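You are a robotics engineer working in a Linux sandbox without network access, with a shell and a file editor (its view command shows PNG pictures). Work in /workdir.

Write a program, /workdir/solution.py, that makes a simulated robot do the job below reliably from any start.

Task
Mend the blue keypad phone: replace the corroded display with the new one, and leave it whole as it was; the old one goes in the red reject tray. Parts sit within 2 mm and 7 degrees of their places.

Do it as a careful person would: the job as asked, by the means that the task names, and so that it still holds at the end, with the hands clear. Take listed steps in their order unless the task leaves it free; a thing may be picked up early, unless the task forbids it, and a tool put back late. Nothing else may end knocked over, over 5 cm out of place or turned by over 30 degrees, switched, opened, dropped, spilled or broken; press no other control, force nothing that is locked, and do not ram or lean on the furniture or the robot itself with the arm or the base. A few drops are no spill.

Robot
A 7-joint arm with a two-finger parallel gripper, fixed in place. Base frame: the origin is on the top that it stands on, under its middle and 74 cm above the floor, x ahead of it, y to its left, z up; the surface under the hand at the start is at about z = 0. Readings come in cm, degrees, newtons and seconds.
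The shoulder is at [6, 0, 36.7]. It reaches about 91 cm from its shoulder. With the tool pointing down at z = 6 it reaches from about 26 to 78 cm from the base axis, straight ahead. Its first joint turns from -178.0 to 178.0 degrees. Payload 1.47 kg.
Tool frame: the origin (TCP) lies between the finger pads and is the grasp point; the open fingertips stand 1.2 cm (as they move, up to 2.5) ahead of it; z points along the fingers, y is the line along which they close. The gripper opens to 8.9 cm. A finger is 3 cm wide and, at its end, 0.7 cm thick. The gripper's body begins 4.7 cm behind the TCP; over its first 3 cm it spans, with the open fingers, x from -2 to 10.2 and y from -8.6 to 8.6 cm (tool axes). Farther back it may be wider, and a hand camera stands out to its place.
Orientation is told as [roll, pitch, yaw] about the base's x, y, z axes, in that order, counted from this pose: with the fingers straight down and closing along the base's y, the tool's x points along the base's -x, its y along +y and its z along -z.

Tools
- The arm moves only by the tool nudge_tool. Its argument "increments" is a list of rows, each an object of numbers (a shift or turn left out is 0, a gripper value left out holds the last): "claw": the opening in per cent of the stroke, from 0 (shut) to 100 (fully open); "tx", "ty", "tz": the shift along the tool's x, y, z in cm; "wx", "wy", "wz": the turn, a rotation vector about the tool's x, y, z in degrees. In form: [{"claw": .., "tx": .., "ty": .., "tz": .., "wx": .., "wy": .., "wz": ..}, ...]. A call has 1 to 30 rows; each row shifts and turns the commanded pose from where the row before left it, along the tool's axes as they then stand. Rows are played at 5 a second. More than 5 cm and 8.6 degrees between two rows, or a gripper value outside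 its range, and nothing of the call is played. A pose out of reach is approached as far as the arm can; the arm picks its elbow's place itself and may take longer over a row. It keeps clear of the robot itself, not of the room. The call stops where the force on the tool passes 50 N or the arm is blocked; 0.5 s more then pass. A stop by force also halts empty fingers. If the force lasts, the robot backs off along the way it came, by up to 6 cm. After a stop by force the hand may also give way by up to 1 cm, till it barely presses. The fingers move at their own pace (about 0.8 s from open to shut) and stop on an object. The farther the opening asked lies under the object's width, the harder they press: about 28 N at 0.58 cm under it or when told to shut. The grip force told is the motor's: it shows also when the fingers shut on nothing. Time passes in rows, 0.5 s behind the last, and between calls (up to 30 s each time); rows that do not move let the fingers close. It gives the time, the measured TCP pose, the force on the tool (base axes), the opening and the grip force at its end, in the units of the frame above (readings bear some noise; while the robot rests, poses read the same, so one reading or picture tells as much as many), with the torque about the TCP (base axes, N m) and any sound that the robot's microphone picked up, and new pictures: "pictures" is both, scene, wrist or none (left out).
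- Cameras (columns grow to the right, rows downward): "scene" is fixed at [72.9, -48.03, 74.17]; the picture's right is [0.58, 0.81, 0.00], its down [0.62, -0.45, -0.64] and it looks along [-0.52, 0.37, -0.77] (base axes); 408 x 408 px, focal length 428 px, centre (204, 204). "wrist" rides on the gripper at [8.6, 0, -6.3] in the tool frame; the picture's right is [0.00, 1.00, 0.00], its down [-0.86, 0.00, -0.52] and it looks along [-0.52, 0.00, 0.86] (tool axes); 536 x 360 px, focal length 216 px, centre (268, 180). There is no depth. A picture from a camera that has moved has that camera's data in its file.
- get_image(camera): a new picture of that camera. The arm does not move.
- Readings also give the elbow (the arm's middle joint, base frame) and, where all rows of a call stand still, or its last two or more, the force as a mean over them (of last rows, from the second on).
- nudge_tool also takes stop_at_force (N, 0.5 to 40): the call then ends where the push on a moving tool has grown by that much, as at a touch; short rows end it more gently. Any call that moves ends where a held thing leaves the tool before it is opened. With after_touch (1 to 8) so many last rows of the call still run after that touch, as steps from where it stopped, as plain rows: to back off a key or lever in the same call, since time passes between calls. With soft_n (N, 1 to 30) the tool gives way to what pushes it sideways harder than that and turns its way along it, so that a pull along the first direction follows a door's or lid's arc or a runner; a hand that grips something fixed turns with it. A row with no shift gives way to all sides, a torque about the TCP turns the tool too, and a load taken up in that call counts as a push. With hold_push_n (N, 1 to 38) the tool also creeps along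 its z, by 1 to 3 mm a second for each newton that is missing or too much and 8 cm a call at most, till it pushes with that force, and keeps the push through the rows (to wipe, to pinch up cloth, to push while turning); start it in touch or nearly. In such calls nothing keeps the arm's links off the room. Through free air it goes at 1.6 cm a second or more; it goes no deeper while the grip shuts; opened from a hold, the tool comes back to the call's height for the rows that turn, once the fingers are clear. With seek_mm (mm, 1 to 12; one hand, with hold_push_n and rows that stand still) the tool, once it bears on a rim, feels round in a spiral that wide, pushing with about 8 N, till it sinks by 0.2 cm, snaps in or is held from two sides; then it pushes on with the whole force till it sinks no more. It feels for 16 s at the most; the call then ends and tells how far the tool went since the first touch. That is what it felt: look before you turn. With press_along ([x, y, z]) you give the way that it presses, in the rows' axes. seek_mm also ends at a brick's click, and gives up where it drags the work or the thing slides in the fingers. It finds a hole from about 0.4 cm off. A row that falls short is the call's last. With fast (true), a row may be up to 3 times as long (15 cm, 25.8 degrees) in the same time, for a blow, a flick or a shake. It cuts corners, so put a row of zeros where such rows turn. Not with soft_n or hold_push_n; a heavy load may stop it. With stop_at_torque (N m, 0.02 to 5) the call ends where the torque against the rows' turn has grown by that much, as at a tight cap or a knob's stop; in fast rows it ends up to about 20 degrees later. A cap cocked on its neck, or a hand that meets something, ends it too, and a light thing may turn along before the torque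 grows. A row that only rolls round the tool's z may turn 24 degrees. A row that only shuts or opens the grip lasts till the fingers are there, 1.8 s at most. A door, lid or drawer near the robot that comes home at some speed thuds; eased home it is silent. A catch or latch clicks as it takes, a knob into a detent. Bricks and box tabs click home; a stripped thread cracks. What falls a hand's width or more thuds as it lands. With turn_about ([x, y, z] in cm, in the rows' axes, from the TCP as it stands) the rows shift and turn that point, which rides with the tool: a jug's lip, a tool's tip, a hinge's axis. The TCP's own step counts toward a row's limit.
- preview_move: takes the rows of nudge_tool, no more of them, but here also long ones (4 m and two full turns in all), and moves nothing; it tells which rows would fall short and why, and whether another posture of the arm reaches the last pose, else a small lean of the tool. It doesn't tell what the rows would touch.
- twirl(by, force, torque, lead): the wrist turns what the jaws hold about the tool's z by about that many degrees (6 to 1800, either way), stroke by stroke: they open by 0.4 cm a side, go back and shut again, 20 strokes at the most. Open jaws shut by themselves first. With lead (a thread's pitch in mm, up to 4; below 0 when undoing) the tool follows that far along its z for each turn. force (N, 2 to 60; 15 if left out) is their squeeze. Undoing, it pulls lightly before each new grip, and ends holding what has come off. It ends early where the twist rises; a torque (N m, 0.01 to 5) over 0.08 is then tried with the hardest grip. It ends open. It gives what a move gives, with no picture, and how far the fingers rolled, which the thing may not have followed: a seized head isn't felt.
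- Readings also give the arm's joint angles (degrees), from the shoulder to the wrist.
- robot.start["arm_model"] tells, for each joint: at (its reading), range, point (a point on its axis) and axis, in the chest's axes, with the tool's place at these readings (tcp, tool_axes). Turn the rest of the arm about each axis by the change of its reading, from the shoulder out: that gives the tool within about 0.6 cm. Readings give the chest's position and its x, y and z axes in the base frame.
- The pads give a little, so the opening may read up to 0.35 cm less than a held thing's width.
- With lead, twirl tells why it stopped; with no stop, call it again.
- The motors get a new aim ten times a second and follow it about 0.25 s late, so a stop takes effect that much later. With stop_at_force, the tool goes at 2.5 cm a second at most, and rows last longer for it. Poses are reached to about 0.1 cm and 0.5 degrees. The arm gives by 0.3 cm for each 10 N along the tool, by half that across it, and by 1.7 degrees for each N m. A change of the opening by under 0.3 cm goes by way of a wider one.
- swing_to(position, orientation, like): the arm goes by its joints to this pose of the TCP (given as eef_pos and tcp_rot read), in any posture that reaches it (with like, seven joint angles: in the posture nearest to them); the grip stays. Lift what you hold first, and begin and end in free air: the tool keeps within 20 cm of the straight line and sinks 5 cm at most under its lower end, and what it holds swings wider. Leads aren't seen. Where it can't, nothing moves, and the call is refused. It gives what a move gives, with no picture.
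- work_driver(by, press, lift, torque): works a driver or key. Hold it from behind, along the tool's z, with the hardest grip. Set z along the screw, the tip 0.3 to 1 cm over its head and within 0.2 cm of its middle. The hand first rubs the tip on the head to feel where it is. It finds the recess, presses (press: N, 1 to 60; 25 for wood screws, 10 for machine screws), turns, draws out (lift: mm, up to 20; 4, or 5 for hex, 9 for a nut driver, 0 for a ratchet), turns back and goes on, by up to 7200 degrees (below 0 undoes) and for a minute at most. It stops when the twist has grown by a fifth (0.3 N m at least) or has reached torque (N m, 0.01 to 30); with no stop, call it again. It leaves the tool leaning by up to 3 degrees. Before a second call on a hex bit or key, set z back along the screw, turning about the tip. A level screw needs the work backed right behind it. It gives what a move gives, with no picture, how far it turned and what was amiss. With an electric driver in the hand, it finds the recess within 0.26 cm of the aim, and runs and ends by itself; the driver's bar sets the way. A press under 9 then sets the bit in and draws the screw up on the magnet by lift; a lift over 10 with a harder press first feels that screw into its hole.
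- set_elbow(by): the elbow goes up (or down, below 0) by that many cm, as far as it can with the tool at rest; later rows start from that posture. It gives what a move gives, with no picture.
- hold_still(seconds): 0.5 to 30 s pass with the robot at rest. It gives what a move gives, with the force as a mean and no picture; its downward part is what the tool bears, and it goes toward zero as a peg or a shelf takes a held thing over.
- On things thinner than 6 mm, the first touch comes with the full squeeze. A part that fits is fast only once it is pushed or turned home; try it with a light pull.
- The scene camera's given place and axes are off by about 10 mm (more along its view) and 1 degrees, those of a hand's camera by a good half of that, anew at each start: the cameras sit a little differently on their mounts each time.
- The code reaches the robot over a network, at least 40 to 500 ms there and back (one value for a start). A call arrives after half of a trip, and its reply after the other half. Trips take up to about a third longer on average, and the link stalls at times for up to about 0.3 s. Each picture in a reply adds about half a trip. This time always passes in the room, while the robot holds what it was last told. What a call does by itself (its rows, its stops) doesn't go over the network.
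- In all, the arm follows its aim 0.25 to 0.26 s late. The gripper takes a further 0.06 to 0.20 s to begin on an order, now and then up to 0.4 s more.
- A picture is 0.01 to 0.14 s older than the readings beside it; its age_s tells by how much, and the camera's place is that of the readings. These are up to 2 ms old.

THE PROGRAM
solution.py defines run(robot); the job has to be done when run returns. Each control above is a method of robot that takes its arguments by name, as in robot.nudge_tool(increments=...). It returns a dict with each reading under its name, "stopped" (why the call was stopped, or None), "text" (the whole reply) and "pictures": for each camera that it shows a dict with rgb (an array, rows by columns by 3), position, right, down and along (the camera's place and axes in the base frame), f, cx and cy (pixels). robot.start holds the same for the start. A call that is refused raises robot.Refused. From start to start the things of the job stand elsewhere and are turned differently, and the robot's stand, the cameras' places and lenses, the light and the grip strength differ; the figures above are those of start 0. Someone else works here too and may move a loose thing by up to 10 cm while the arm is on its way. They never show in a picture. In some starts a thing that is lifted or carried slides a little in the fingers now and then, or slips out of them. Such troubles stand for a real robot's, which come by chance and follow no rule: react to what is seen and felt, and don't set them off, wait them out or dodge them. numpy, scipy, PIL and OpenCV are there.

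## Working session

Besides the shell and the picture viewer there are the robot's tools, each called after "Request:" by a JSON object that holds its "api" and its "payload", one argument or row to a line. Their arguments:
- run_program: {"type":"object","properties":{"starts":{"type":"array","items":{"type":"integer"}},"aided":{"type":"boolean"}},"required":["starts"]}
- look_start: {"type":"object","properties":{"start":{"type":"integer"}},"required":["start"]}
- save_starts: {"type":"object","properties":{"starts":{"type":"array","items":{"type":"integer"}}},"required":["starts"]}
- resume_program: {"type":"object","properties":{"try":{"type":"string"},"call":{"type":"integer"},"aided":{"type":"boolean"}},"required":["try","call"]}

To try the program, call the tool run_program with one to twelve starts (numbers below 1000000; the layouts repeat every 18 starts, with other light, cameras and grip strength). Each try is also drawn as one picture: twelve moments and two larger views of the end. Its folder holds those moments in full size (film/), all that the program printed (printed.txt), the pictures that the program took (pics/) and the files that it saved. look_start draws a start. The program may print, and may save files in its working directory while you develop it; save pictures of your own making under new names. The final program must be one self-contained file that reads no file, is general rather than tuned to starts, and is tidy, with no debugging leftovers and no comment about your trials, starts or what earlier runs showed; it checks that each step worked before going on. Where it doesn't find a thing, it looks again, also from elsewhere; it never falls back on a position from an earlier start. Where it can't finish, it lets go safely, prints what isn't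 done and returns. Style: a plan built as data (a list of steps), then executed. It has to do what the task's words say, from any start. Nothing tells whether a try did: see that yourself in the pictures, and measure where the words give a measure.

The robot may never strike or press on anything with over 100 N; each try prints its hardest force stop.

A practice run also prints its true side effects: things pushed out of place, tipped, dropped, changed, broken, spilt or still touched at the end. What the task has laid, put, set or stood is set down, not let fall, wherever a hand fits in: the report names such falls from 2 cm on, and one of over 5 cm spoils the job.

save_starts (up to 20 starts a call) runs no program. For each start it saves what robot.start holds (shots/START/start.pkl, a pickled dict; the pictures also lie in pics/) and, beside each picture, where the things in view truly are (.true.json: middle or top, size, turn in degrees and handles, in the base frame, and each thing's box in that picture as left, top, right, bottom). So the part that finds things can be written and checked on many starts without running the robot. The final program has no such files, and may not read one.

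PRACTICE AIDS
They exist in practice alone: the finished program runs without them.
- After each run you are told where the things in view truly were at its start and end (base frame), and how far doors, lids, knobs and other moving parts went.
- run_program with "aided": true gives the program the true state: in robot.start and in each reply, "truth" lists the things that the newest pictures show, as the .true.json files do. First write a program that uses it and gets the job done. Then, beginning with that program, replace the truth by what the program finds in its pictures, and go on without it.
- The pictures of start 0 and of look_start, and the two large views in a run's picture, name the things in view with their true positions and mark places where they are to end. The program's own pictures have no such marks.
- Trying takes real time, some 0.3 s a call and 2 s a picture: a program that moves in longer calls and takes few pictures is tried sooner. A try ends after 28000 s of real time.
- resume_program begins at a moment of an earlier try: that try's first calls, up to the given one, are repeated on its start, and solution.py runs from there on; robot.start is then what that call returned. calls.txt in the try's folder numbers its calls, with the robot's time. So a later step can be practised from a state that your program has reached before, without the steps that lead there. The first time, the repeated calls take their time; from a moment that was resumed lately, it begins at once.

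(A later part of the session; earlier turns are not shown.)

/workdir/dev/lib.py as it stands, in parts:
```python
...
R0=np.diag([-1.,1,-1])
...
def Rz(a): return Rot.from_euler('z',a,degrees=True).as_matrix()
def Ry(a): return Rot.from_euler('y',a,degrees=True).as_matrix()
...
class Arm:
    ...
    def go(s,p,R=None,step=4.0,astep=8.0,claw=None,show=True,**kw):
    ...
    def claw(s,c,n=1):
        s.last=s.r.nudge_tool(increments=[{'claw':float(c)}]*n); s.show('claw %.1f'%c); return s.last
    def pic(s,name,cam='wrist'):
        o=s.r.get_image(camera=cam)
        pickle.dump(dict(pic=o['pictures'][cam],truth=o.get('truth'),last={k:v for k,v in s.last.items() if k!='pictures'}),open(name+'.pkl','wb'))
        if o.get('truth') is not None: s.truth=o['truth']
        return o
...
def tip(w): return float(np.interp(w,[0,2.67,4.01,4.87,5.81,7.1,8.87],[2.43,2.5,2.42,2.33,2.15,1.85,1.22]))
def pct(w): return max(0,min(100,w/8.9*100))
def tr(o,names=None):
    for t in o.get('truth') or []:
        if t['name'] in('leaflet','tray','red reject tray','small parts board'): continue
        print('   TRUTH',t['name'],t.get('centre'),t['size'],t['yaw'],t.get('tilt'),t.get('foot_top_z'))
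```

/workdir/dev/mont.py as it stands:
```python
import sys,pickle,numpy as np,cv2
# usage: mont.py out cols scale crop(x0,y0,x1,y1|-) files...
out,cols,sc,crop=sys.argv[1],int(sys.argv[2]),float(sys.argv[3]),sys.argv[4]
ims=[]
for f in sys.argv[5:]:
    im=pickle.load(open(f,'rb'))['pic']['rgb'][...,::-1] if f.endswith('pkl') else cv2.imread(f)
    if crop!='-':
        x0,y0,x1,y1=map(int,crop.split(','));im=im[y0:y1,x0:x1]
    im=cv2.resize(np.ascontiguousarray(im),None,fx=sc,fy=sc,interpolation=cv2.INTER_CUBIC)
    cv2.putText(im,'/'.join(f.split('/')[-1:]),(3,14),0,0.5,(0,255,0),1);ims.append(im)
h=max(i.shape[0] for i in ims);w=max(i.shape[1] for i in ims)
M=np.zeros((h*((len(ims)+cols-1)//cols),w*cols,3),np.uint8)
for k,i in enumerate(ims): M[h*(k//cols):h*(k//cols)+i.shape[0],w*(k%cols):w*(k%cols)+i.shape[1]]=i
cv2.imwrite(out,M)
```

Request:
{"api": "run_program", "payload": {
  "starts": [0],
  "aided": true
}}

```text
start 0: the program ran to its end; ended at 29 s after 20 calls; force stops 0; side effects: none; picture: runs/004_start0/film.png
truly, at the start (base frame, cm): new display middle [54.2, -9.5, 1.6], turned 17.0 degrees; phone fascia middle [35.0, -10.0, 2.2], turned 0.0 degrees; grey inner housing middle [35.0, -10.0, 2.7], turned 0.0 degrees; blue battery cover middle [35.0, -10.0, 3.7], turned 0.0 degrees; tray top [16.5, -15.5, 0.4], turned -7.0 degrees; red reject tray middle [16.5, -15.5, 1.0], turned -7.0 degrees; small parts board middle [54.2, -9.5, 0.7], turned 17.0 degrees; leaflet middle [36.0, 11.2, 13.3], turned 0.0 degrees
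truly, at the end (base frame, cm): new display middle [54.2, -9.5, 1.6], turned 17.0 degrees; purple keypad-phone battery middle [36.8, -10.0, 3.6], turned 0.0 degrees; phone fascia middle [35.0, -10.0, 2.2], turned 0.0 degrees; grey inner housing middle [35.0, -10.0, 2.7], turned 0.0 degrees; blue battery cover middle [35.0, -21.1, 0.4], turned 0.0 degrees; tray top [16.5, -15.5, 0.4], turned -7.0 degrees; small parts board middle [54.2, -9.5, 0.7], turned 17.0 degrees; leaflet middle [36.0, 11.2, 13.3], turned 0.0 degrees; red reject tray middle [16.5, -15.5, 1.0], turned -7.0 degrees
02, 0.02, -0.03] w 5.52 23.9  ['mean force: [0.1, 0.83, 0.57]']
[ 35.  -10.    6.6] -> [34.99, -10.0, 6.59] [0.1, 0.0, 0.1] F [0.6, 0.1, -1.3] T [0.01, 0.01, 0.0] w 5.52 24.5  ['heard: pop']
[ 35 -10   9] -> [34.9, -9.96, 9.01] [0.1, 0.0, 0.1] F [-0.6, -0.4, 0.1] T [0.05, -0.01, 0.0] w 5.52 24.6  []
   TRUTH new display [54.2, -9.5, 1.6] [4.4, 3.8, 0.5] 17.0 0 [1.3, 1.8]
   TRUTH phone fascia [35.0, -10.0, 2.2] [12.2, 5.4, 1.2] 0.0 0 [1.6, 2.8]
   TRUTH grey inner housing [35.0, -10.0, 2.7] [12.2, 5.4, 1.7] 0.0 0 [1.9, 3.6]
   TRUTH blue battery cover [35.0, -10.0, 7.1] [12.2, 5.6, 0.8] 0.0 0 [6.7, 7.5]
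[ 35 -21   9] -> [34.94, -21.08, 9.06] [0.1, 0.0, 0.1] F [0.1, -0.5, 0.2] T [0.0, -0.01, 0.0] w 5.52 24.2  []
[ 35. -21.   2.] -> [35.01, -21.08, 2.27] [0.1, 0.0, 0.1] F [-0.1, -1.1, 0.4] T [0.04, 0.02, 0.02] w 5.52 24.2 stopped in row 14: the force on the tool changed by as much  []
claw 76.4 -> [35.02, -21.08, 2.27] [0.1, 0.0, 0.1] F [0.1, -0.5, 0.0] T [-0.03, 0.0, -0.01] w 6.8 0.1  ['mean force: [0.05, -0.09, -0.16]']
[ 35 -21   9] -> [34.94, -20.95, 9.04] [0.0, -0.1, 0.1] F [0.2, -0.1, -0.2] T [-0.03, 0.0, 0.01] w 8.89 0.0  []
[ 40 -10   9] -> [39.94, -9.97, 8.95] [0.0, 0.1, 0.1] F [0.3, 0.6, -0.3] T [0.0, 0.0, 0.02] w 8.89 0.0  []
   TRUTH new display [54.2, -9.5, 1.6] [4.4, 3.8, 0.5] 17.0 0 [1.3, 1.8]
   TRUTH purple keypad-phone battery [36.8, -10.0, 3.6] [5.4, 3.8, 0.6] 0.0 0 [3.3, 3.9]
   TRUTH phone fascia [35.0, -10.0, 2.2] [12.2, 5.4, 1.2] 0.0 0 [1.6, 2.8]
   TRUTH grey inner housing [35.0, -10.0, 2.7] [12.2, 5.4, 1.7] 0.0 0 [1.9, 3.6]
   TRUTH blue battery cover [35.0, -21.1, 0.4] [12.2, 5.6, 0.8] 0.0 0 [0.0, 0.8]
[ 44 -10   6] -> [44.02, -9.98, 6.04] [0.1, 0.1, 0.1] F [0.2, 0.8, 0.2] T [0.01, 0.02, 0.02] w 8.89 0.0  []
   TRUTH new display [54.2, -9.5, 1.6] [4.4, 3.8, 0.5] 17.0 0 [1.3, 1.8]
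   TRUTH purple keypad-phone battery [36.8, -10.0, 3.6] [5.4, 3.8, 0.6] 0.0 0 [3.3, 3.9]
   TRUTH phone fascia [35.0, -10.0, 2.2] [12.2, 5.4, 1.2] 0.0 0 [1.6, 2.8]
   TRUTH grey inner housing [35.0, -10.0, 2.7] [12.2, 5.4, 1.7] 0.0 0 [1.9, 3.6]
   TRUTH blue battery cover [35.0, -21.1, 0.4] [12.2, 5.6, 0.8] 0.0 0 [0.0, 0.8]
[ 38 -18   9] -> [37.98, -17.88, 9.0] [0.0, 0.1, 90.2] F [0.8, 0.8, -0.5] T [-0.04, 0.0, -0.01] w 8.89 0.0  []
[ 35. -11.   7.] -> [34.98, -10.94, 7.0] [-0.2, -27.8, 90.1] F [-0.3, 0.3, 0.1] T [0.04, 0.01, -0.02] w 8.89 0.1  []
[ 38 -10   9] -> [38.01, -9.98, 9.0] [-0.5, -0.1, -0.2] F [0.2, 0.4, -0.7] T [0.0, 0.01, -0.01] w 8.89 0.0  []
```

```bash
cd /workdir; R=runs/004_start0; python3 dev/mont.py a.png 2 1.5 - $R/g2.pkl $R/in?.pkl $R/side0.pkl
```

```text
(no output)
```

View /workdir/a.png

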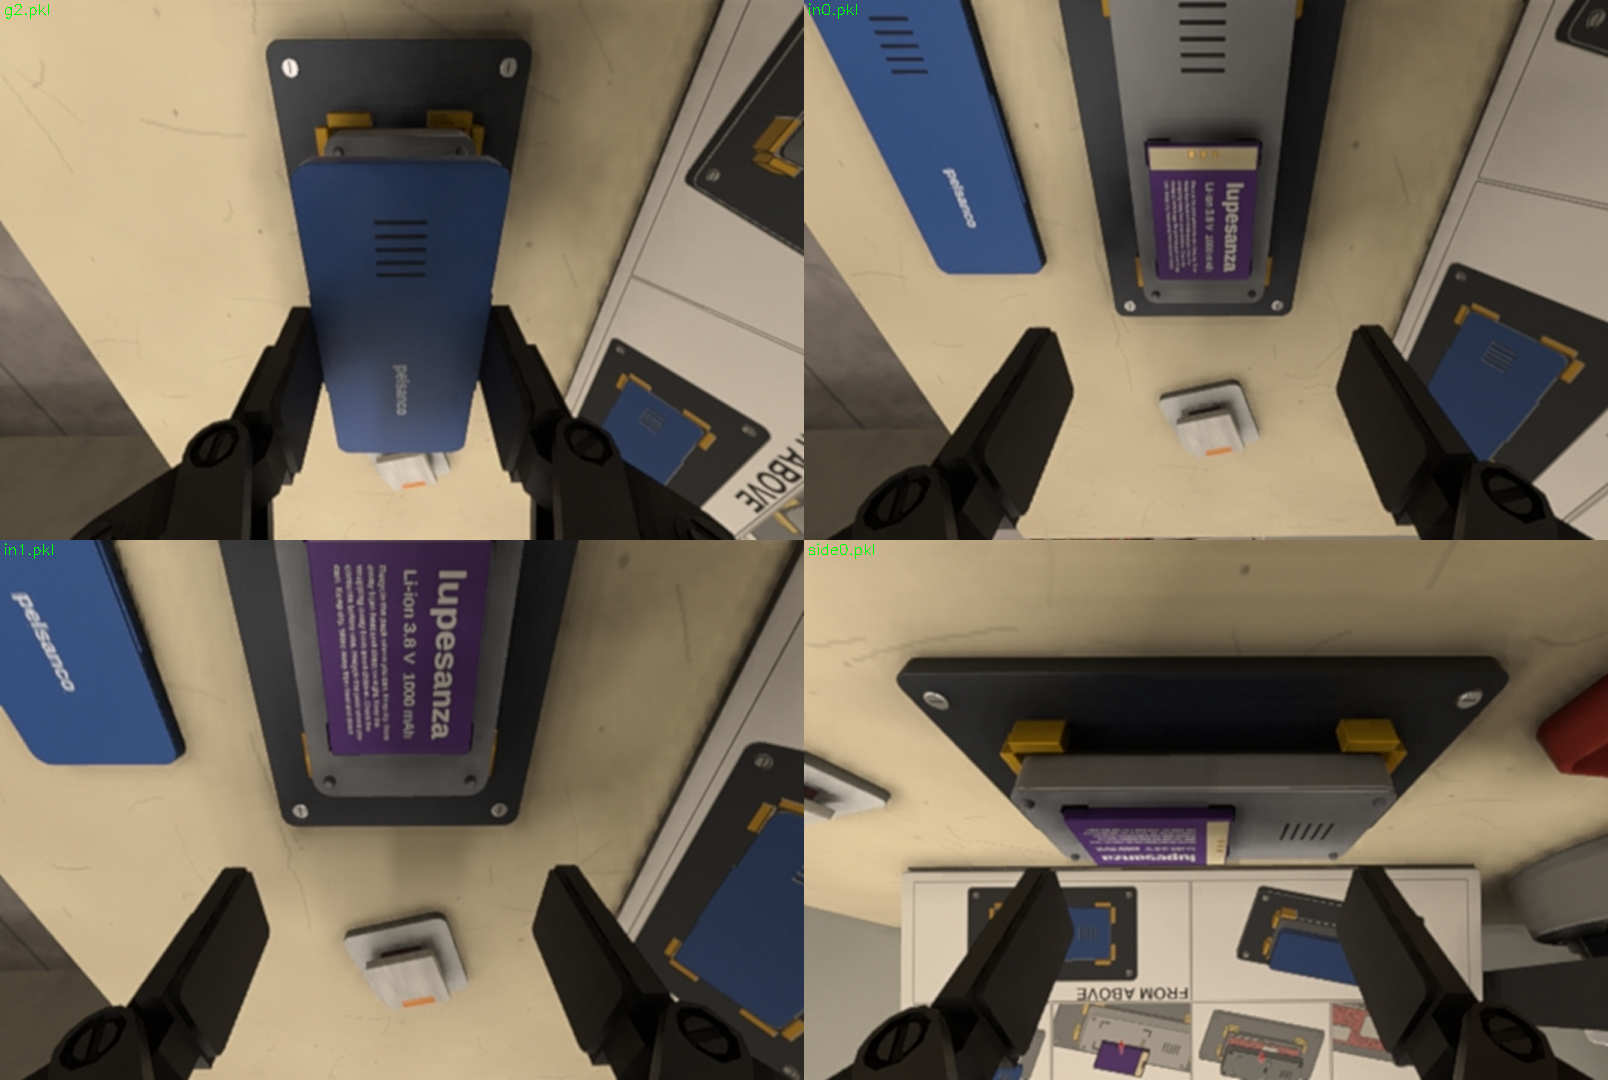

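```bash
cd /workdir; cat > dev/e4.py <<'EOF'
def run(robot):
    a=Arm(robot)
    a.go([35,-10,9],R0,claw=pct(6.8))
    a.go([35,-10,2.3+tip(5.4)],step=1,stop_at_force=5)
    a.claw(pct(5.4-0.6),4); a.pic('g0')
    for i in range(8):
        a.go(a.p+[0,0,0.1],stop_at_force=20)
    a.go([35,-10,9]); tr(a.pic('g2'))
    a.go([49,-21,9])
    a.go([49,-21,2.0],step=0.5,stop_at_force=3)
    a.claw(pct(6.8),2)
    a.go([49,-21,9],claw=100)
    a.go([37,-10,8]); tr(a.pic('in0'))
    a.go([42,-10,6]); tr(a.pic('in1'))
    a.go([38,-18,9],Rz(90)@R0)
    R=Rz(90)@Ry(-28)@R0
    a.go([35,-10,6.0],R,stop_at_force=5);a.pic('side0')
    a.go([38,-10,9],R0)
EOF
cat dev/lib.py dev/e4.py > solution.py
```

```text
(no output)
```

Request:
{"api": "resume_program", "payload": {
  "try": "004_start0",
  "call": 20,
  "aided": true
}}

```text
start 0: the program ran to its end; ended at 63 s after 26 calls; force stops 0; side effects: none; picture: runs/005_start0/film.png
truly, at the start (base frame, cm): new display middle [54.2, -9.5, 1.6], turned 17.0 degrees; phone fascia middle [35.0, -10.0, 2.2], turned 0.0 degrees; grey inner housing middle [35.0, -10.0, 2.7], turned 0.0 degrees; blue battery cover middle [35.0, -10.0, 3.7], turned 0.0 degrees; tray top [16.5, -15.5, 0.4], turned -7.0 degrees; red reject tray middle [16.5, -15.5, 1.0], turned -7.0 degrees; small parts board middle [54.2, -9.5, 0.7], turned 17.0 degrees; leaflet middle [36.0, 11.2, 13.3], turned 0.0 degrees
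truly, at the end (base frame, cm): new display middle [54.2, -9.5, 1.6], turned 17.0 degrees; red circuit board middle [35.1, -10.0, 2.7], turned 0.0 degrees; round speaker middle [31.2, -10.0, 2.9], turned 0.0 degrees; purple keypad-phone battery middle [50.8, -21.0, 1.7], turned 0.0 degrees; phone fascia middle [35.0, -10.0, 2.2], turned 0.0 degrees; grey inner housing middle [49.0, -21.0, 0.9], turned 0.0 degrees; blue battery cover middle [35.0, -21.1, 0.4], turned 0.0 degrees; tray top [16.5, -15.5, 0.4], turned -7.0 degrees; small parts board middle [54.2, -9.5, 0.7], turned 17.0 degrees; leaflet middle [36.0, 11.2, 13.3], turned 0.0 degrees; red reject tray middle [16.5, -15.5, 1.0], turned -7.0 degrees
1.2, 4.5, 0.4] 0.0 0 [2.5, 2.9]
   TRUTH purple keypad-phone battery [36.8, -9.9, 8.1] [5.4, 3.8, 0.6] 0.0 0 [7.8, 8.4]
   TRUTH phone fascia [35.0, -10.0, 2.2] [12.2, 5.4, 1.2] 0.0 0 [1.6, 2.8]
   TRUTH grey inner housing [35.0, -9.9, 7.2] [12.2, 5.4, 1.7] 0.0 0 [6.4, 8.1]
   TRUTH blue battery cover [35.0, -21.1, 0.4] [12.2, 5.6, 0.8] 0.0 0 [0.0, 0.8]
[ 49 -21   9] -> [48.86, -20.9, 8.91] [0.1, 0.4, 0.0] F [0.6, 0.8, -1.0] T [-0.04, -0.01, -0.01] w 5.41 27.3  []
[ 49. -21.   2.] -> [48.99, -20.94, 2.73] [0.0, 0.1, 0.0] F [-0.2, 0.8, 0.9] T [-0.01, -0.04, 0.0] w 5.41 27.5 stopped in row 14: the force on the tool changed by as much  []
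claw 76.4 -> [48.84, -20.97, 2.72] [0.0, 0.1, 0.0] F [0.0, 0.0, -0.3] T [0.04, 0.03, 0.02] w 6.8 0.1  ['mean force: [-0.04, -0.23, 0.23]']
[ 49 -21   9] -> [49.01, -21.02, 9.01] [0.0, 0.1, 0.0] F [-0.7, 0.4, 0.2] T [-0.01, -0.01, -0.04] w 8.88 0.1  []
[ 37 -10   8] -> [36.94, -10.05, 8.2] [-0.1, 0.0, 0.0] F [-0.2, 0.2, -1.4] T [-0.01, -0.02, 0.0] w 8.88 0.0  []
   TRUTH new display [54.2, -9.5, 1.6] [4.4, 3.8, 0.5] 17.0 0 [1.3, 1.8]
   TRUTH red circuit board [35.1, -10.0, 2.7] [11.2, 4.5, 0.4] 0.0 0 [2.5, 2.9]
   TRUTH round speaker [31.2, -10.0, 2.9] [1.8, 1.8, 0.5] 0.0 0 [2.6, 3.1]
   TRUTH purple keypad-phone battery [50.8, -21.0, 1.7] [5.4, 3.8, 0.6] 0.0 0 [1.5, 2.0]
   TRUTH phone fascia [35.0, -10.0, 2.2] [12.2, 5.4, 1.2] 0.0 0 [1.6, 2.8]
   TRUTH grey inner housing [49.0, -21.0, 0.9] [12.2, 5.4, 1.7] 0.0 0 [0.0, 1.7]
   TRUTH blue battery cover [35.0, -21.1, 0.4] [12.2, 5.6, 0.8] 0.0 0 [0.0, 0.8]
[ 42 -10   6] -> [41.96, -10.09, 6.18] [0.0, 0.2, 0.0] F [-0.3, -0.5, 0.5] T [0.02, -0.01, -0.01] w 8.88 0.0  []
   TRUTH new display [54.2, -9.5, 1.6] [4.4, 3.8, 0.5] 17.0 0 [1.3, 1.8]
   TRUTH red circuit board [35.1, -10.0, 2.7] [11.2, 4.5, 0.4] 0.0 0 [2.5, 2.9]
   TRUTH purple keypad-phone battery [50.8, -21.0, 1.7] [5.4, 3.8, 0.6] 0.0 0 [1.5, 2.0]
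   TRUTH phone fascia [35.0, -10.0, 2.2] [12.2, 5.4, 1.2] 0.0 0 [1.6, 2.8]
   TRUTH grey inner housing [49.0, -21.0, 0.9] [12.2, 5.4, 1.7] 0.0 0 [0.0, 1.7]
   TRUTH blue battery cover [35.0, -21.1, 0.4] [12.2, 5.6, 0.8] 0.0 0 [0.0, 0.8]
[ 38 -18   9] -> [37.98, -18.03, 9.13] [0.1, 0.1, 90.1] F [0.8, -0.5, -0.3] T [0.02, -0.01, -0.01] w 8.88 0.0  []
[ 35. -10.   6.] -> [35.01, -10.06, 6.11] [0.3, -28.1, 89.9] F [-0.3, 1.0, 0.8] T [-0.01, -0.05, -0.02] w 8.88 0.0  []
[ 38 -10   9] -> [37.98, -10.06, 9.11] [-0.2, 0.0, -0.2] F [0.4, 0.6, -0.1] T [-0.02, -0.02, 0.0] w 8.88 0.1  []
```

```bash
cd /workdir; R=runs/005_start0; head -13 $R/printed.txt | cut -c1-170; python3 dev/mont.py a.png 2 1.5 - $R/g2.pkl $R/in?.pkl $R/side0.pkl
```

```text
[ 35 -10   9] -> [35.02, -9.94, 9.05] [0.0, 0.1, 0.0] F [-0.3, -0.5, 0.3] T [-0.02, 0.01, 0.0] w 6.8 0.1  []
[ 35.   -10.     4.53] -> [34.94, -9.92, 4.53] [0.1, 0.1, 0.0] F [-1.4, -0.6, -0.7] T [0.03, 0.0, 0.04] w 6.8 0.1  []
claw 53.9 -> [34.94, -9.99, 4.57] [0.0, 0.2, 0.0] F [1.7, -0.6, 0.1] T [-0.03, -0.02, 0.02] w 5.41 27.1  ['mean force: [-0.29, -0.58, 0.27]']
[ 35.   -10.     4.63] -> [34.94, -9.99, 4.57] [0.0, 0.2, 0.0] F [1.1, -0.3, -2.0] T [-0.06, -0.08, 0.01] w 5.41 27.8  []
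[ 35.   -10.     4.73] -> [34.94, -9.99, 4.57] [0.0, 0.2, 0.0] F [1.5, -0.7, -5.8] T [0.0, -0.08, 0.0] w 5.41 27.0  []
[ 35.   -10.     4.83] -> [34.94, -9.99, 4.58] [0.0, 0.2, 0.0] F [2.1, -0.6, -9.9] T [-0.03, -0.07, -0.02] w 5.41 27.3  []
[ 35.   -10.     4.93] -> [34.96, -10.0, 4.98] [0.1, 0.3, 0.0] F [0.0, 0.0, -0.3] T [0.02, 0.02, 0.01] w 5.41 27.0  ['heard: pop']
[ 35.   -10.     5.03] -> [34.94, -9.97, 5.05] [0.1, 0.3, 0.0] F [0.2, 0.0, -0.5] T [0.0, 0.0, 0.0] w 5.41 26.8  []
[ 35.   -10.     5.13] -> [34.92, -10.02, 5.15] [0.1, 0.3, 0.0] F [-0.4, 0.1, 0.1] T [0.01, -0.01, -0.04] w 5.41 27.3  []
[ 35.   -10.     5.23] -> [34.95, -9.99, 5.24] [0.1, 0.3, 0.0] F [0.0, -0.5, -0.8] T [-0.03, 0.01, -0.01] w 5.41 26.8  []
[ 35.   -10.     5.33] -> [34.97, -9.95, 5.37] [0.1, 0.3, 0.0] F [-0.1, -0.1, -0.5] T [0.01, 0.01, -0.04] w 5.41 27.4  []
[ 35 -10   9] -> [34.95, -9.89, 9.1] [0.1, 0.3, 0.0] F [0.0, 0.9, -0.3] T [0.01, 0.0, 0.02] w 5.41 27.2  []
   TRUTH new display [54.2, -9.5, 1.6] [4.4, 3.8, 0.5] 17.0 0 [1.3, 1.8]
```

View /workdir/a.png

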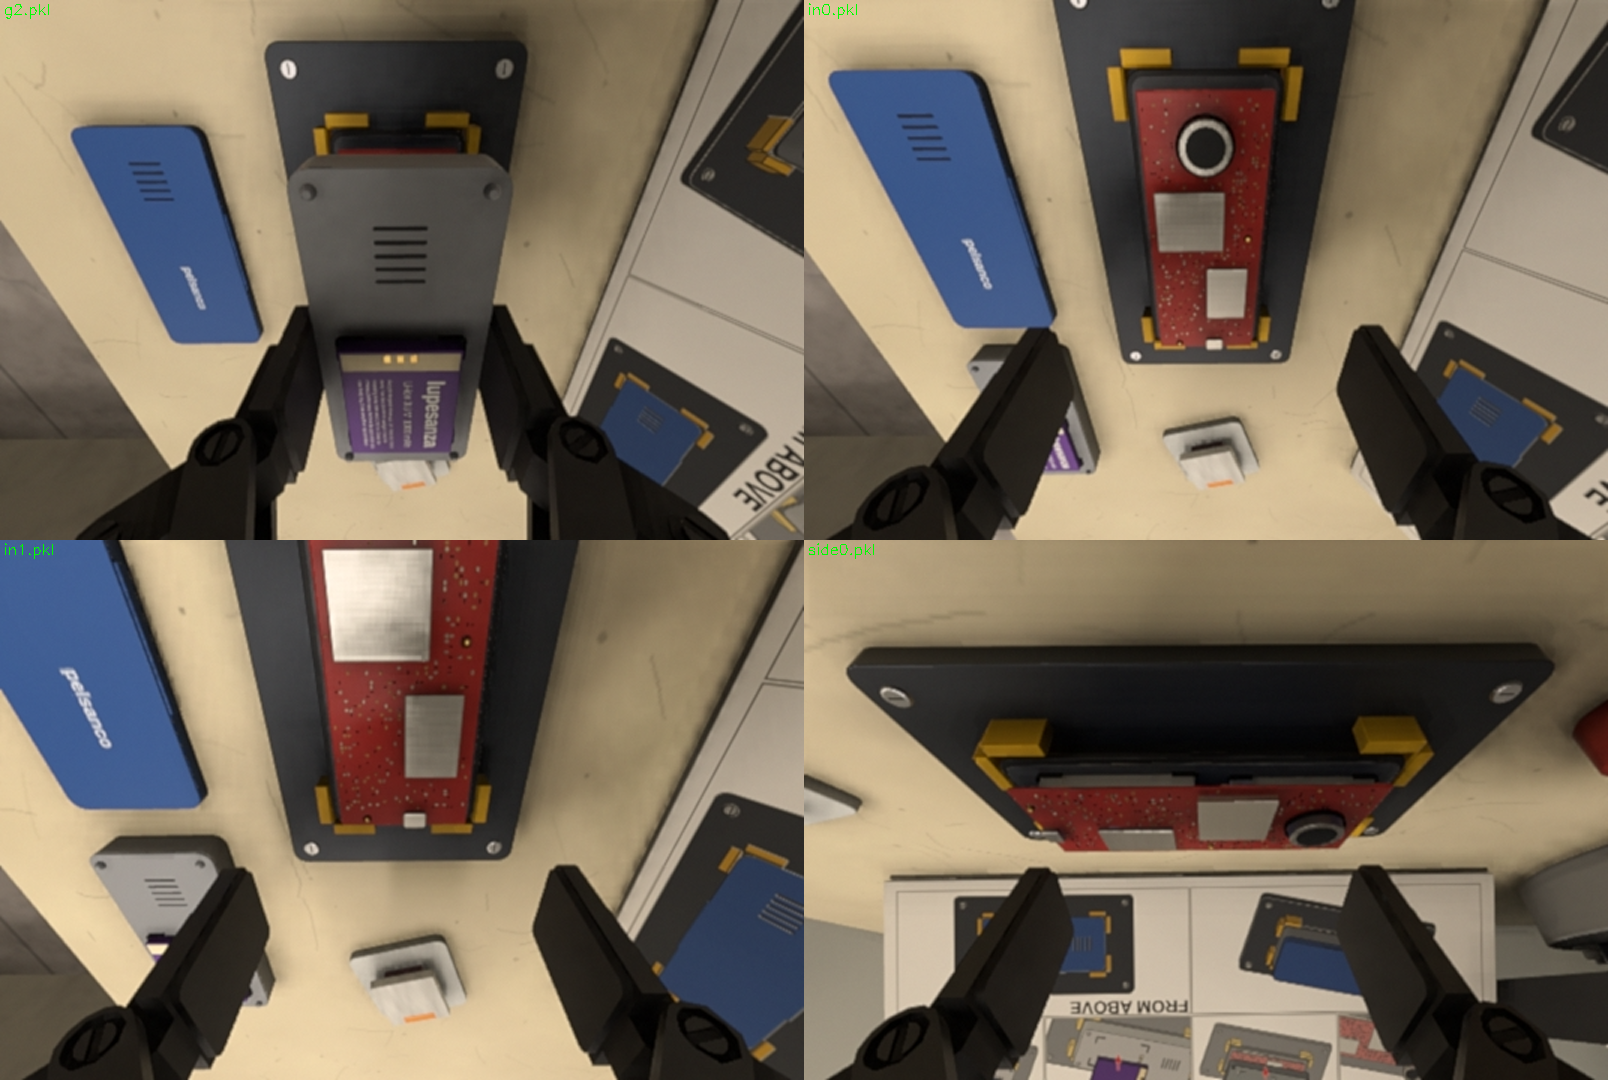

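```bash
cd /workdir; cat > dev/e5.py <<'EOF'
def run(robot):
    a=Arm(robot)
    a.go([35,-10,8],R0,claw=pct(5.3))
    a.go([35,-10,1.5+tip(5.3)],step=1,stop_at_force=3)
    print('floor',a.last['eef_pos'][2]-tip(5.3))
    a.go([35,-10,2.2+tip(4.5)],step=1)
    a.claw(pct(4.5-0.6),4); a.pic('g0')
    for i in range(6):
        a.go(a.p+[0,0,0.1],stop_at_force=20)
    a.go([35,-10,9]); tr(a.pic('g2'))
    a.go([49,-2.5,9])
    a.go([49,-2.5,2.0],step=0.5,stop_at_force=3)
    a.claw(pct(5.5),2)
    a.go([49,-2.5,9],claw=100)
    a.go([36,-10,7]); tr(a.pic('in0'))
    a.go([38,-10,4.5]); a.pic('in1')
    a.go([38,-18,9],Rz(90)@R0)
    R=Rz(90)@Ry(-28)@R0
    a.go([35,-10,6.0],R,stop_at_force=5);a.pic('side0')
    a.go([38,-10,9],R0)
EOF
cat dev/lib.py dev/e5.py > solution.py
```

```text
(no output)
```

Request:
{"api": "resume_program", "payload": {
  "try": "005_start0",
  "call": 46,
  "aided": true
}}

```text
start 0: the program ran to its end; ended at 95 s after 25 calls; force stops 0; side effects: none; picture: runs/006_start0/film.png
truly, at the start (base frame, cm): new display middle [54.2, -9.5, 1.6], turned 17.0 degrees; phone fascia middle [35.0, -10.0, 2.2], turned 0.0 degrees; grey inner housing middle [35.0, -10.0, 2.7], turned 0.0 degrees; blue battery cover middle [35.0, -10.0, 3.7], turned 0.0 degrees; tray top [16.5, -15.5, 0.4], turned -7.0 degrees; red reject tray middle [16.5, -15.5, 1.0], turned -7.0 degrees; small parts board middle [54.2, -9.5, 0.7], turned 17.0 degrees; leaflet middle [36.0, 11.2, 13.3], turned 0.0 degrees
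truly, at the end (base frame, cm): keypad middle [37.6, -10.0, 2.2], turned 0.0 degrees; new display middle [54.2, -9.5, 1.6], turned 17.0 degrees; red circuit board middle [49.1, -2.5, 0.2], turned 0.0 degrees; round speaker middle [45.2, -2.5, 0.4], turned 0.0 degrees; purple keypad-phone battery middle [50.8, -21.0, 1.7], turned 0.0 degrees; phone fascia middle [35.0, -10.0, 2.2], turned 0.0 degrees; grey inner housing middle [48.9, -21.0, 0.9], turned 0.0 degrees; blue battery cover middle [35.0, -21.1, 0.4], turned 0.0 degrees; corroded display middle [32.0, -10.0, 2.2], turned 0.0 degrees; tray top [16.5, -15.5, 0.4], turned -7.0 degrees; small parts board middle [54.2, -9.5, 0.7], turned 17.0 degrees; leaflet middle [36.0, 11.2, 13.3], turned 0.0 degrees; red reject tray middle [16.5, -15.5, 1.0], turned -7.0 degrees
F [-0.1, -0.3, -0.3] T [0.0, 0.01, 0.0] w 4.47 27.7  []
   TRUTH new display [54.2, -9.5, 1.6] [4.4, 3.8, 0.5] 17.0 0 [1.3, 1.8]
   TRUTH red circuit board [35.1, -10.0, 7.1] [11.2, 4.5, 0.4] 0.0 0 [6.9, 7.3]
   TRUTH round speaker [31.2, -10.0, 7.3] [1.8, 1.8, 0.5] 0.0 0 [7.1, 7.6]
   TRUTH purple keypad-phone battery [50.8, -21.0, 1.7] [5.4, 3.8, 0.6] 0.0 0 [1.5, 2.0]
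   TRUTH phone fascia [35.0, -10.0, 2.2] [12.2, 5.4, 1.2] 0.0 0 [1.6, 2.8]
   TRUTH grey inner housing [48.9, -21.0, 0.9] [12.2, 5.4, 1.7] 0.0 0 [0.0, 1.7]
   TRUTH blue battery cover [35.0, -21.1, 0.4] [12.2, 5.6, 0.8] 0.0 0 [0.0, 0.8]
   TRUTH corroded display [32.0, -10.0, 2.2] [4.4, 3.8, 0.5] 0.0 0 [2.0, 2.5]
[49.  -2.5  9. ] -> [49.12, -2.53, 9.06] [0.0, 0.0, 0.0] F [-0.5, 0.1, 0.2] T [-0.03, -0.02, 0.03] w 4.47 27.2  []
[49.  -2.5  2. ] -> [49.04, -2.43, 2.37] [0.0, 0.0, -0.1] F [-0.1, 0.2, 1.4] T [-0.02, 0.0, 0.0] w 4.47 27.5 stopped in row 14: the force on the tool changed by as much  []
claw 61.8 -> [49.01, -2.49, 2.38] [0.0, 0.0, -0.1] F [0.2, 0.2, 0.5] T [-0.01, 0.0, -0.03] w 5.53 0.0  ['mean force: [-0.05, 0.18, 0.01]']
[49.  -2.5  9. ] -> [48.97, -2.5, 9.02] [0.0, 0.0, 0.0] F [-0.2, -0.9, 0.4] T [0.04, 0.03, 0.02] w 8.88 0.1  []
[ 36 -10   7] -> [35.94, -10.1, 7.04] [0.1, -0.1, 0.0] F [-0.8, 0.4, 0.0] T [-0.01, -0.01, -0.04] w 8.88 0.0  []
   TRUTH keypad [37.6, -10.0, 2.2] [4.6, 4.2, 0.5] 0.0 0 [2.0, 2.5]
   TRUTH new display [54.2, -9.5, 1.6] [4.4, 3.8, 0.5] 17.0 0 [1.3, 1.8]
   TRUTH red circuit board [49.1, -2.5, 0.2] [11.2, 4.5, 0.4] 0.0 0 [0.0, 0.4]
   TRUTH round speaker [45.2, -2.5, 0.4] [1.8, 1.8, 0.5] 0.0 0 [0.1, 0.6]
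   TRUTH purple keypad-phone battery [50.8, -21.0, 1.7] [5.4, 3.8, 0.6] 0.0 0 [1.5, 2.0]
   TRUTH phone fascia [35.0, -10.0, 2.2] [12.2, 5.4, 1.2] 0.0 0 [1.6, 2.8]
   TRUTH grey inner housing [48.9, -21.0, 0.9] [12.2, 5.4, 1.7] 0.0 0 [0.0, 1.7]
   TRUTH blue battery cover [35.0, -21.1, 0.4] [12.2, 5.6, 0.8] 0.0 0 [0.0, 0.8]
   TRUTH corroded display [32.0, -10.0, 2.2] [4.4, 3.8, 0.5] 0.0 0 [2.0, 2.5]
[ 38.  -10.    4.5] -> [37.94, -10.05, 4.54] [0.1, 0.1, -0.1] F [0.3, 0.6, -0.8] T [-0.07, 0.03, 0.03] w 8.88 0.0  []
[ 38 -18   9] -> [37.99, -18.07, 9.0] [0.0, 0.0, 90.3] F [-0.2, 1.1, -0.4] T [0.01, -0.01, 0.01] w 8.88 0.0  []
[ 35. -10.   6.] -> [34.9, -10.05, 6.05] [0.0, -28.1, 90.3] F [-0.4, 0.1, -0.5] T [-0.01, -0.01, -0.04] w 8.88 0.1  []
[ 38 -10   9] -> [37.96, -10.16, 9.04] [0.0, -0.2, 0.1] F [-0.4, -0.8, 0.4] T [0.01, -0.01, 0.01] w 8.88 0.1  []
```

```bash
cd /workdir; R=runs/006_start0; head -13 $R/printed.txt | cut -c1-170; python3 dev/mont.py a.png 2 1.5 - $R/g2.pkl $R/in?.pkl $R/side0.pkl
```

```text
[ 35 -10   8] -> [34.99, -9.98, 8.05] [0.0, 0.0, 0.0] F [-0.2, -0.5, -0.3] T [-0.02, -0.01, 0.02] w 5.27 0.1  []
[ 35.   -10.     3.75] -> [35.04, -10.01, 3.99] [0.1, 0.0, 0.0] F [-0.2, 0.5, 1.9] T [0.02, 0.02, -0.01] w 5.28 0.0 stopped in row 5: the force on the tool changed by as 
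floor 1.742340425531915
[ 35.   -10.     4.57] -> [35.0, -9.96, 4.5] [0.0, 0.0, 0.0] F [-0.5, -0.2, -0.2] T [0.0, -0.01, 0.0] w 5.3 0.0  []
claw 43.8 -> [35.0, -9.96, 4.51] [0.0, 0.0, 0.0] F [0.0, 0.5, 0.7] T [0.0, 0.0, 0.0] w 4.47 27.2  ['mean force: [0.02, -0.05, 0.11]']
[ 35.   -10.     4.67] -> [35.0, -9.96, 4.61] [0.0, 0.0, -0.1] F [0.6, 1.0, -0.6] T [0.0, -0.01, 0.0] w 4.47 27.3  []
[ 35.   -10.     4.77] -> [34.98, -9.95, 4.76] [0.0, 0.0, -0.1] F [-0.1, -0.5, 0.1] T [0.0, -0.03, 0.0] w 4.47 27.2  []
[ 35.   -10.     4.87] -> [34.98, -9.96, 4.82] [0.0, 0.0, -0.1] F [-0.2, -0.9, -0.4] T [0.03, -0.02, 0.01] w 4.47 27.2  []
[ 35.   -10.     4.97] -> [34.97, -9.97, 4.93] [0.0, 0.0, -0.1] F [0.1, -0.3, -1.1] T [-0.03, 0.0, -0.01] w 4.47 27.3  []
[ 35.   -10.     5.07] -> [34.95, -9.95, 5.02] [0.0, 0.0, -0.1] F [-0.1, -0.6, 0.0] T [0.01, 0.01, 0.0] w 4.47 26.9  []
[ 35.   -10.     5.17] -> [34.96, -9.97, 5.13] [0.0, 0.0, 0.0] F [0.7, -0.3, -0.4] T [0.0, 0.02, 0.0] w 4.47 27.1  []
[ 35 -10   9] -> [34.93, -10.0, 8.98] [0.0, 0.0, 0.0] F [-0.1, -0.3, -0.3] T [0.0, 0.01, 0.0] w 4.47 27.7  []
   TRUTH new display [54.2, -9.5, 1.6] [4.4, 3.8, 0.5] 17.0 0 [1.3, 1.8]
```

View /workdir/a.png

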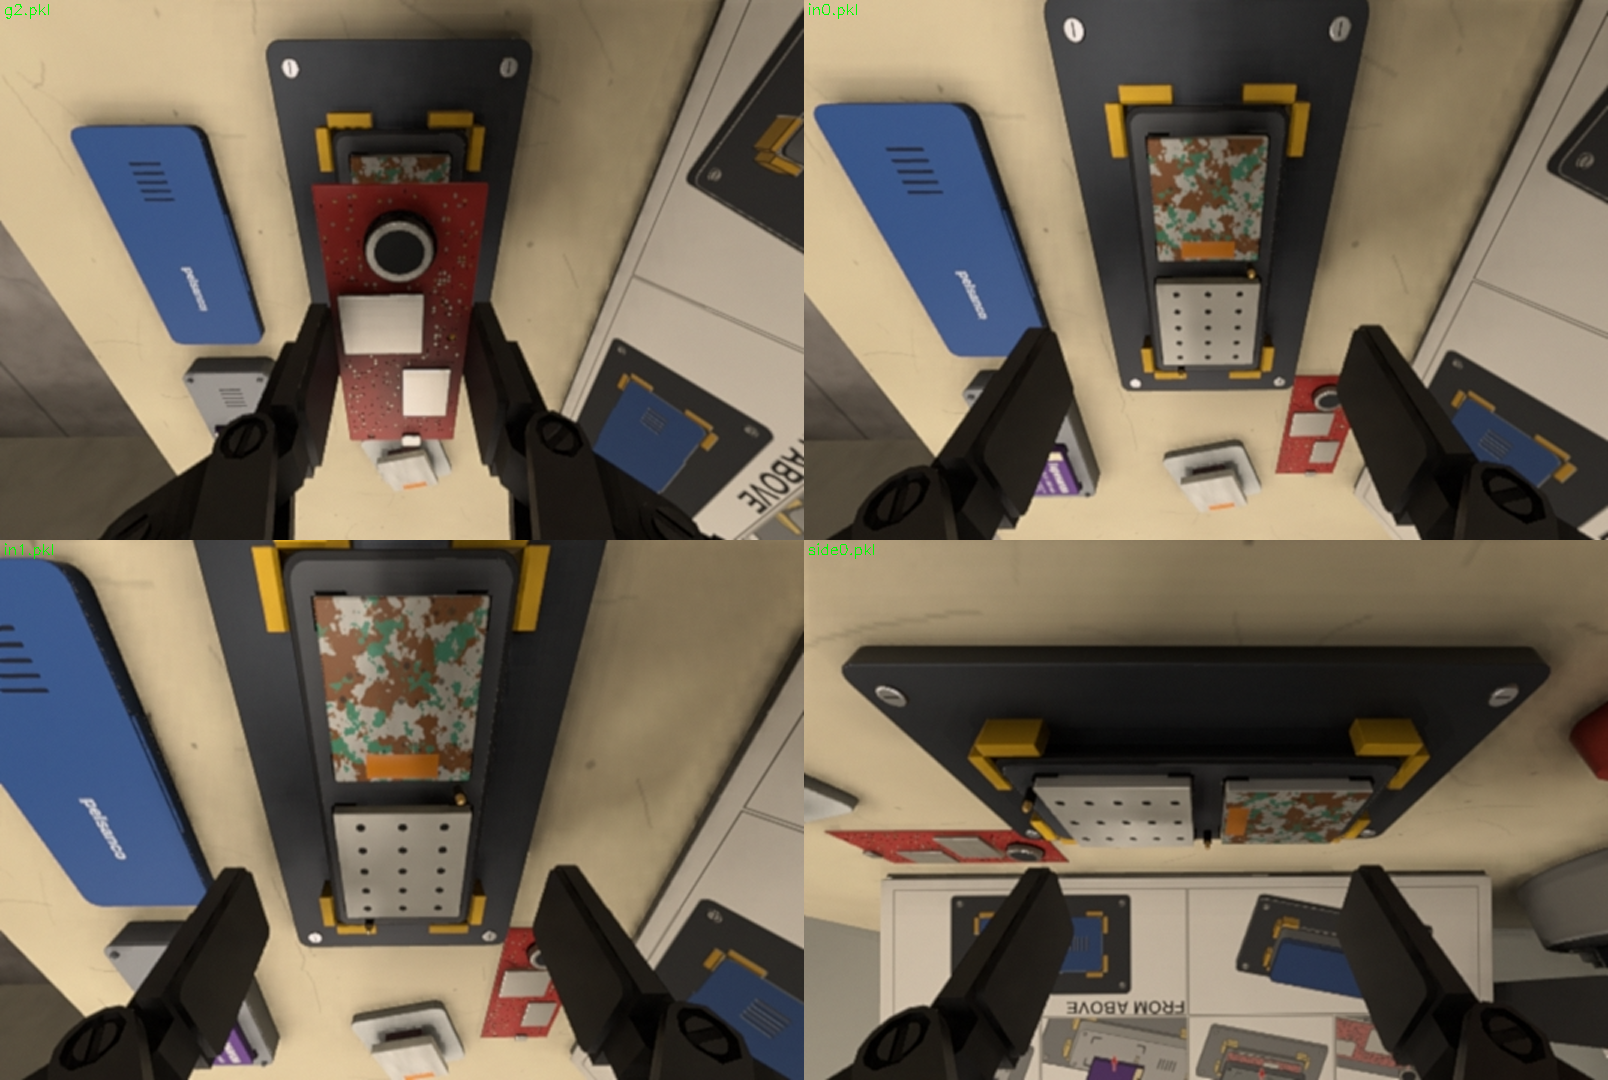

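```bash
cd /workdir; cat > dev/geo.py <<'EOF'
import numpy as np, pickle, cv2
def load(i): return pickle.load(open(f'/workdir/shots/{i}/start.pkl','rb'))
def proj(p,X):
    d=np.asarray(X,float)-p['position']; z=d@p['along']
    return np.stack([p['cx']+p['f']*(d@p['right'])/z,p['cy']+p['f']*(d@p['down'])/z],-1)
def back(p,u,v,z):
    r=p['along']+(u-p['cx'])/p['f']*p['right']+(v-p['cy'])/p['f']*p['down']
    return p['position']+r*(z-p['position'][2])/r[2]
def ortho(p,z,x0,x1,y0,y1,res):
    X,Y=np.meshgrid(np.arange(x0,x1,res),np.arange(y1,y0,-res))
    P=np.stack([X,Y,np.full_like(X,z)],-1); uv=proj(p,P).astype(np.float32)-0.5
    ok=((P-p['position'])@p['along'])>1
    im=cv2.remap(np.ascontiguousarray(p['rgb'][...,::-1]),uv[...,0],uv[...,1],cv2.INTER_CUBIC); im[~ok]=0
    return im
EOF
python3 -c "
import sys; sys.path.insert(0,'dev')
from geo import *
ims=[]
for i,c in [(0,'scene'),(2,'scene'),(10,'scene'),(11,'scene'),(17,'scene'),(16,'scene'),(2,'wrist'),(3,'wrist'),(11,'wrist'),(13,'wrist'),(6,'scene'),(12,'scene')]:
    im=ortho(load(i)['pictures'][c],10,-30,30,-30,30,0.15)
    for g in range(-30,30,10):
        k=int((g+30)/0.15); cv2.line(im,(k,0),(k,400),(0,255,0) if g else (0,255,255),1); cv2.line(im,(0,k),(400,k),(0,255,0) if g else (0,255,255),1)
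    cv2.putText(im,f'{i} {c}',(3,14),0,0.5,(0,0,255),1); ims.append(im)
cv2.imwrite('a.png',np.vstack([np.hstack(ims[k:k+4]) for k in (0,4,8)]))
for i in (0,1,4): print(load(i)['arm_model'])
"
```

```text
{'at': [-46.61, -22.47, 5.02, 152.19, 2.5, 50.22, 136.41], 'range': [[-175.0, 175.0], [-116.0, 118.0], [-175.0, 175.0], [-3.0, 181.0], [-175.0, 175.0], [-95.0, 178.0], [-175.0, 175.0]], 'point': [[6.0, 0.0, 0.0], [6.0, 0.0, 0.0], [-1.69, 8.14, 27.08], [1.96, 4.94, 29.08], [24.86, -16.37, 13.12], [24.86, -16.37, 13.12], [30.36, -21.61, 3.42]], 'axis': [[0.0, 0.0, 1.0], [0.7267, 0.687, 0.0], [-0.2625, 0.2777, 0.9241], [0.6683, 0.7431, -0.0335], [0.5569, -0.5297, -0.6398], [0.6892, 0.7246, 0.0], [0.0, 0.0, -1.0]], 'slides': [False, False, False, False, False, False, False], 'tcp': [30.37, -21.61, -11.56], 'tool_axes': [[-1.0, -0.0005, 0.0], [-0.0005, 1.0, 0.0], [0.0, 0.0, -1.0]]}
{'at': [-104.94, -53.35, 69.83, 127.77, 49.59, 81.55, 123.58], 'range': [[-175.0, 175.0], [-116.0, 118.0], [-175.0, 175.0], [-3.0, 181.0], [-175.0, 175.0], [-95.0, 178.0], [-175.0, 175.0]], 'point': [[6.0, 0.0, 0.0], [6.0, 0.0, 0.0], [12.06, 22.71, 17.49], [16.54, 20.4, 18.94], [40.64, -5.14, 18.88], [40.64, -5.14, 18.88], [44.86, -11.47, 9.19]], 'axis': [[0.0, 0.0, 1.0], [0.9662, -0.2578, 0.0], [0.2068, 0.7752, 0.5969], [0.4776, 0.4524, -0.7531], [0.5483, -0.8233, -0.1469], [0.8323, 0.5543, 0.0001], [0.0001, 0.0001, -1.0]], 'slides': [False, False, False, False, False, False, False], 'tcp': [44.86, -11.47, -5.79], 'tool_axes': [[-1.0, -0.0014, -0.0001], [-0.0014, 1.0, 0.0001], [0.0001, 0.0001, -1.0]]}
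{'at': [56.57, -27.09, -24.4, 143.61, -12.32, 61.94, -139.54], 'range': [[-175.0, 175.0], [-116.0, 118.0], [-175.0, 175.0], [-3.0, 181.0], [-175.0, 175.0], [-95.0, 178.0], [-175.0, 175.0]], 'point': [[6.0, 0.0, 0.0], [6.0, 0.0, 0.0], [-1.35, -11.14, 26.09], [2.8, -8.78, 28.27], [29.59, 11.88, 18.83], [29.59, 11.88, 18.83], [35.37, 16.81, 9.13]], 'axis': [[0.0, 0.0, 1.0], [-0.8346, 0.5509, 0.0], [-0.2509, -0.3801, 0.8903], [-0.5574, 0.8086, 0.1882], [0.6715, 0.5724, -0.4706], [-0.6487, 0.761, 0.0], [-0.0001, -0.0001, -1.0]], 'slides': [False, False, False, False, False, False, False], 'tcp': [35.37, 16.81, -5.85], 'tool_axes': [[-1.0, 0.0002, 0.0001], [0.0002, 1.0, -0.0001], [-0.0001, -0.0001, -1.0]]}
```

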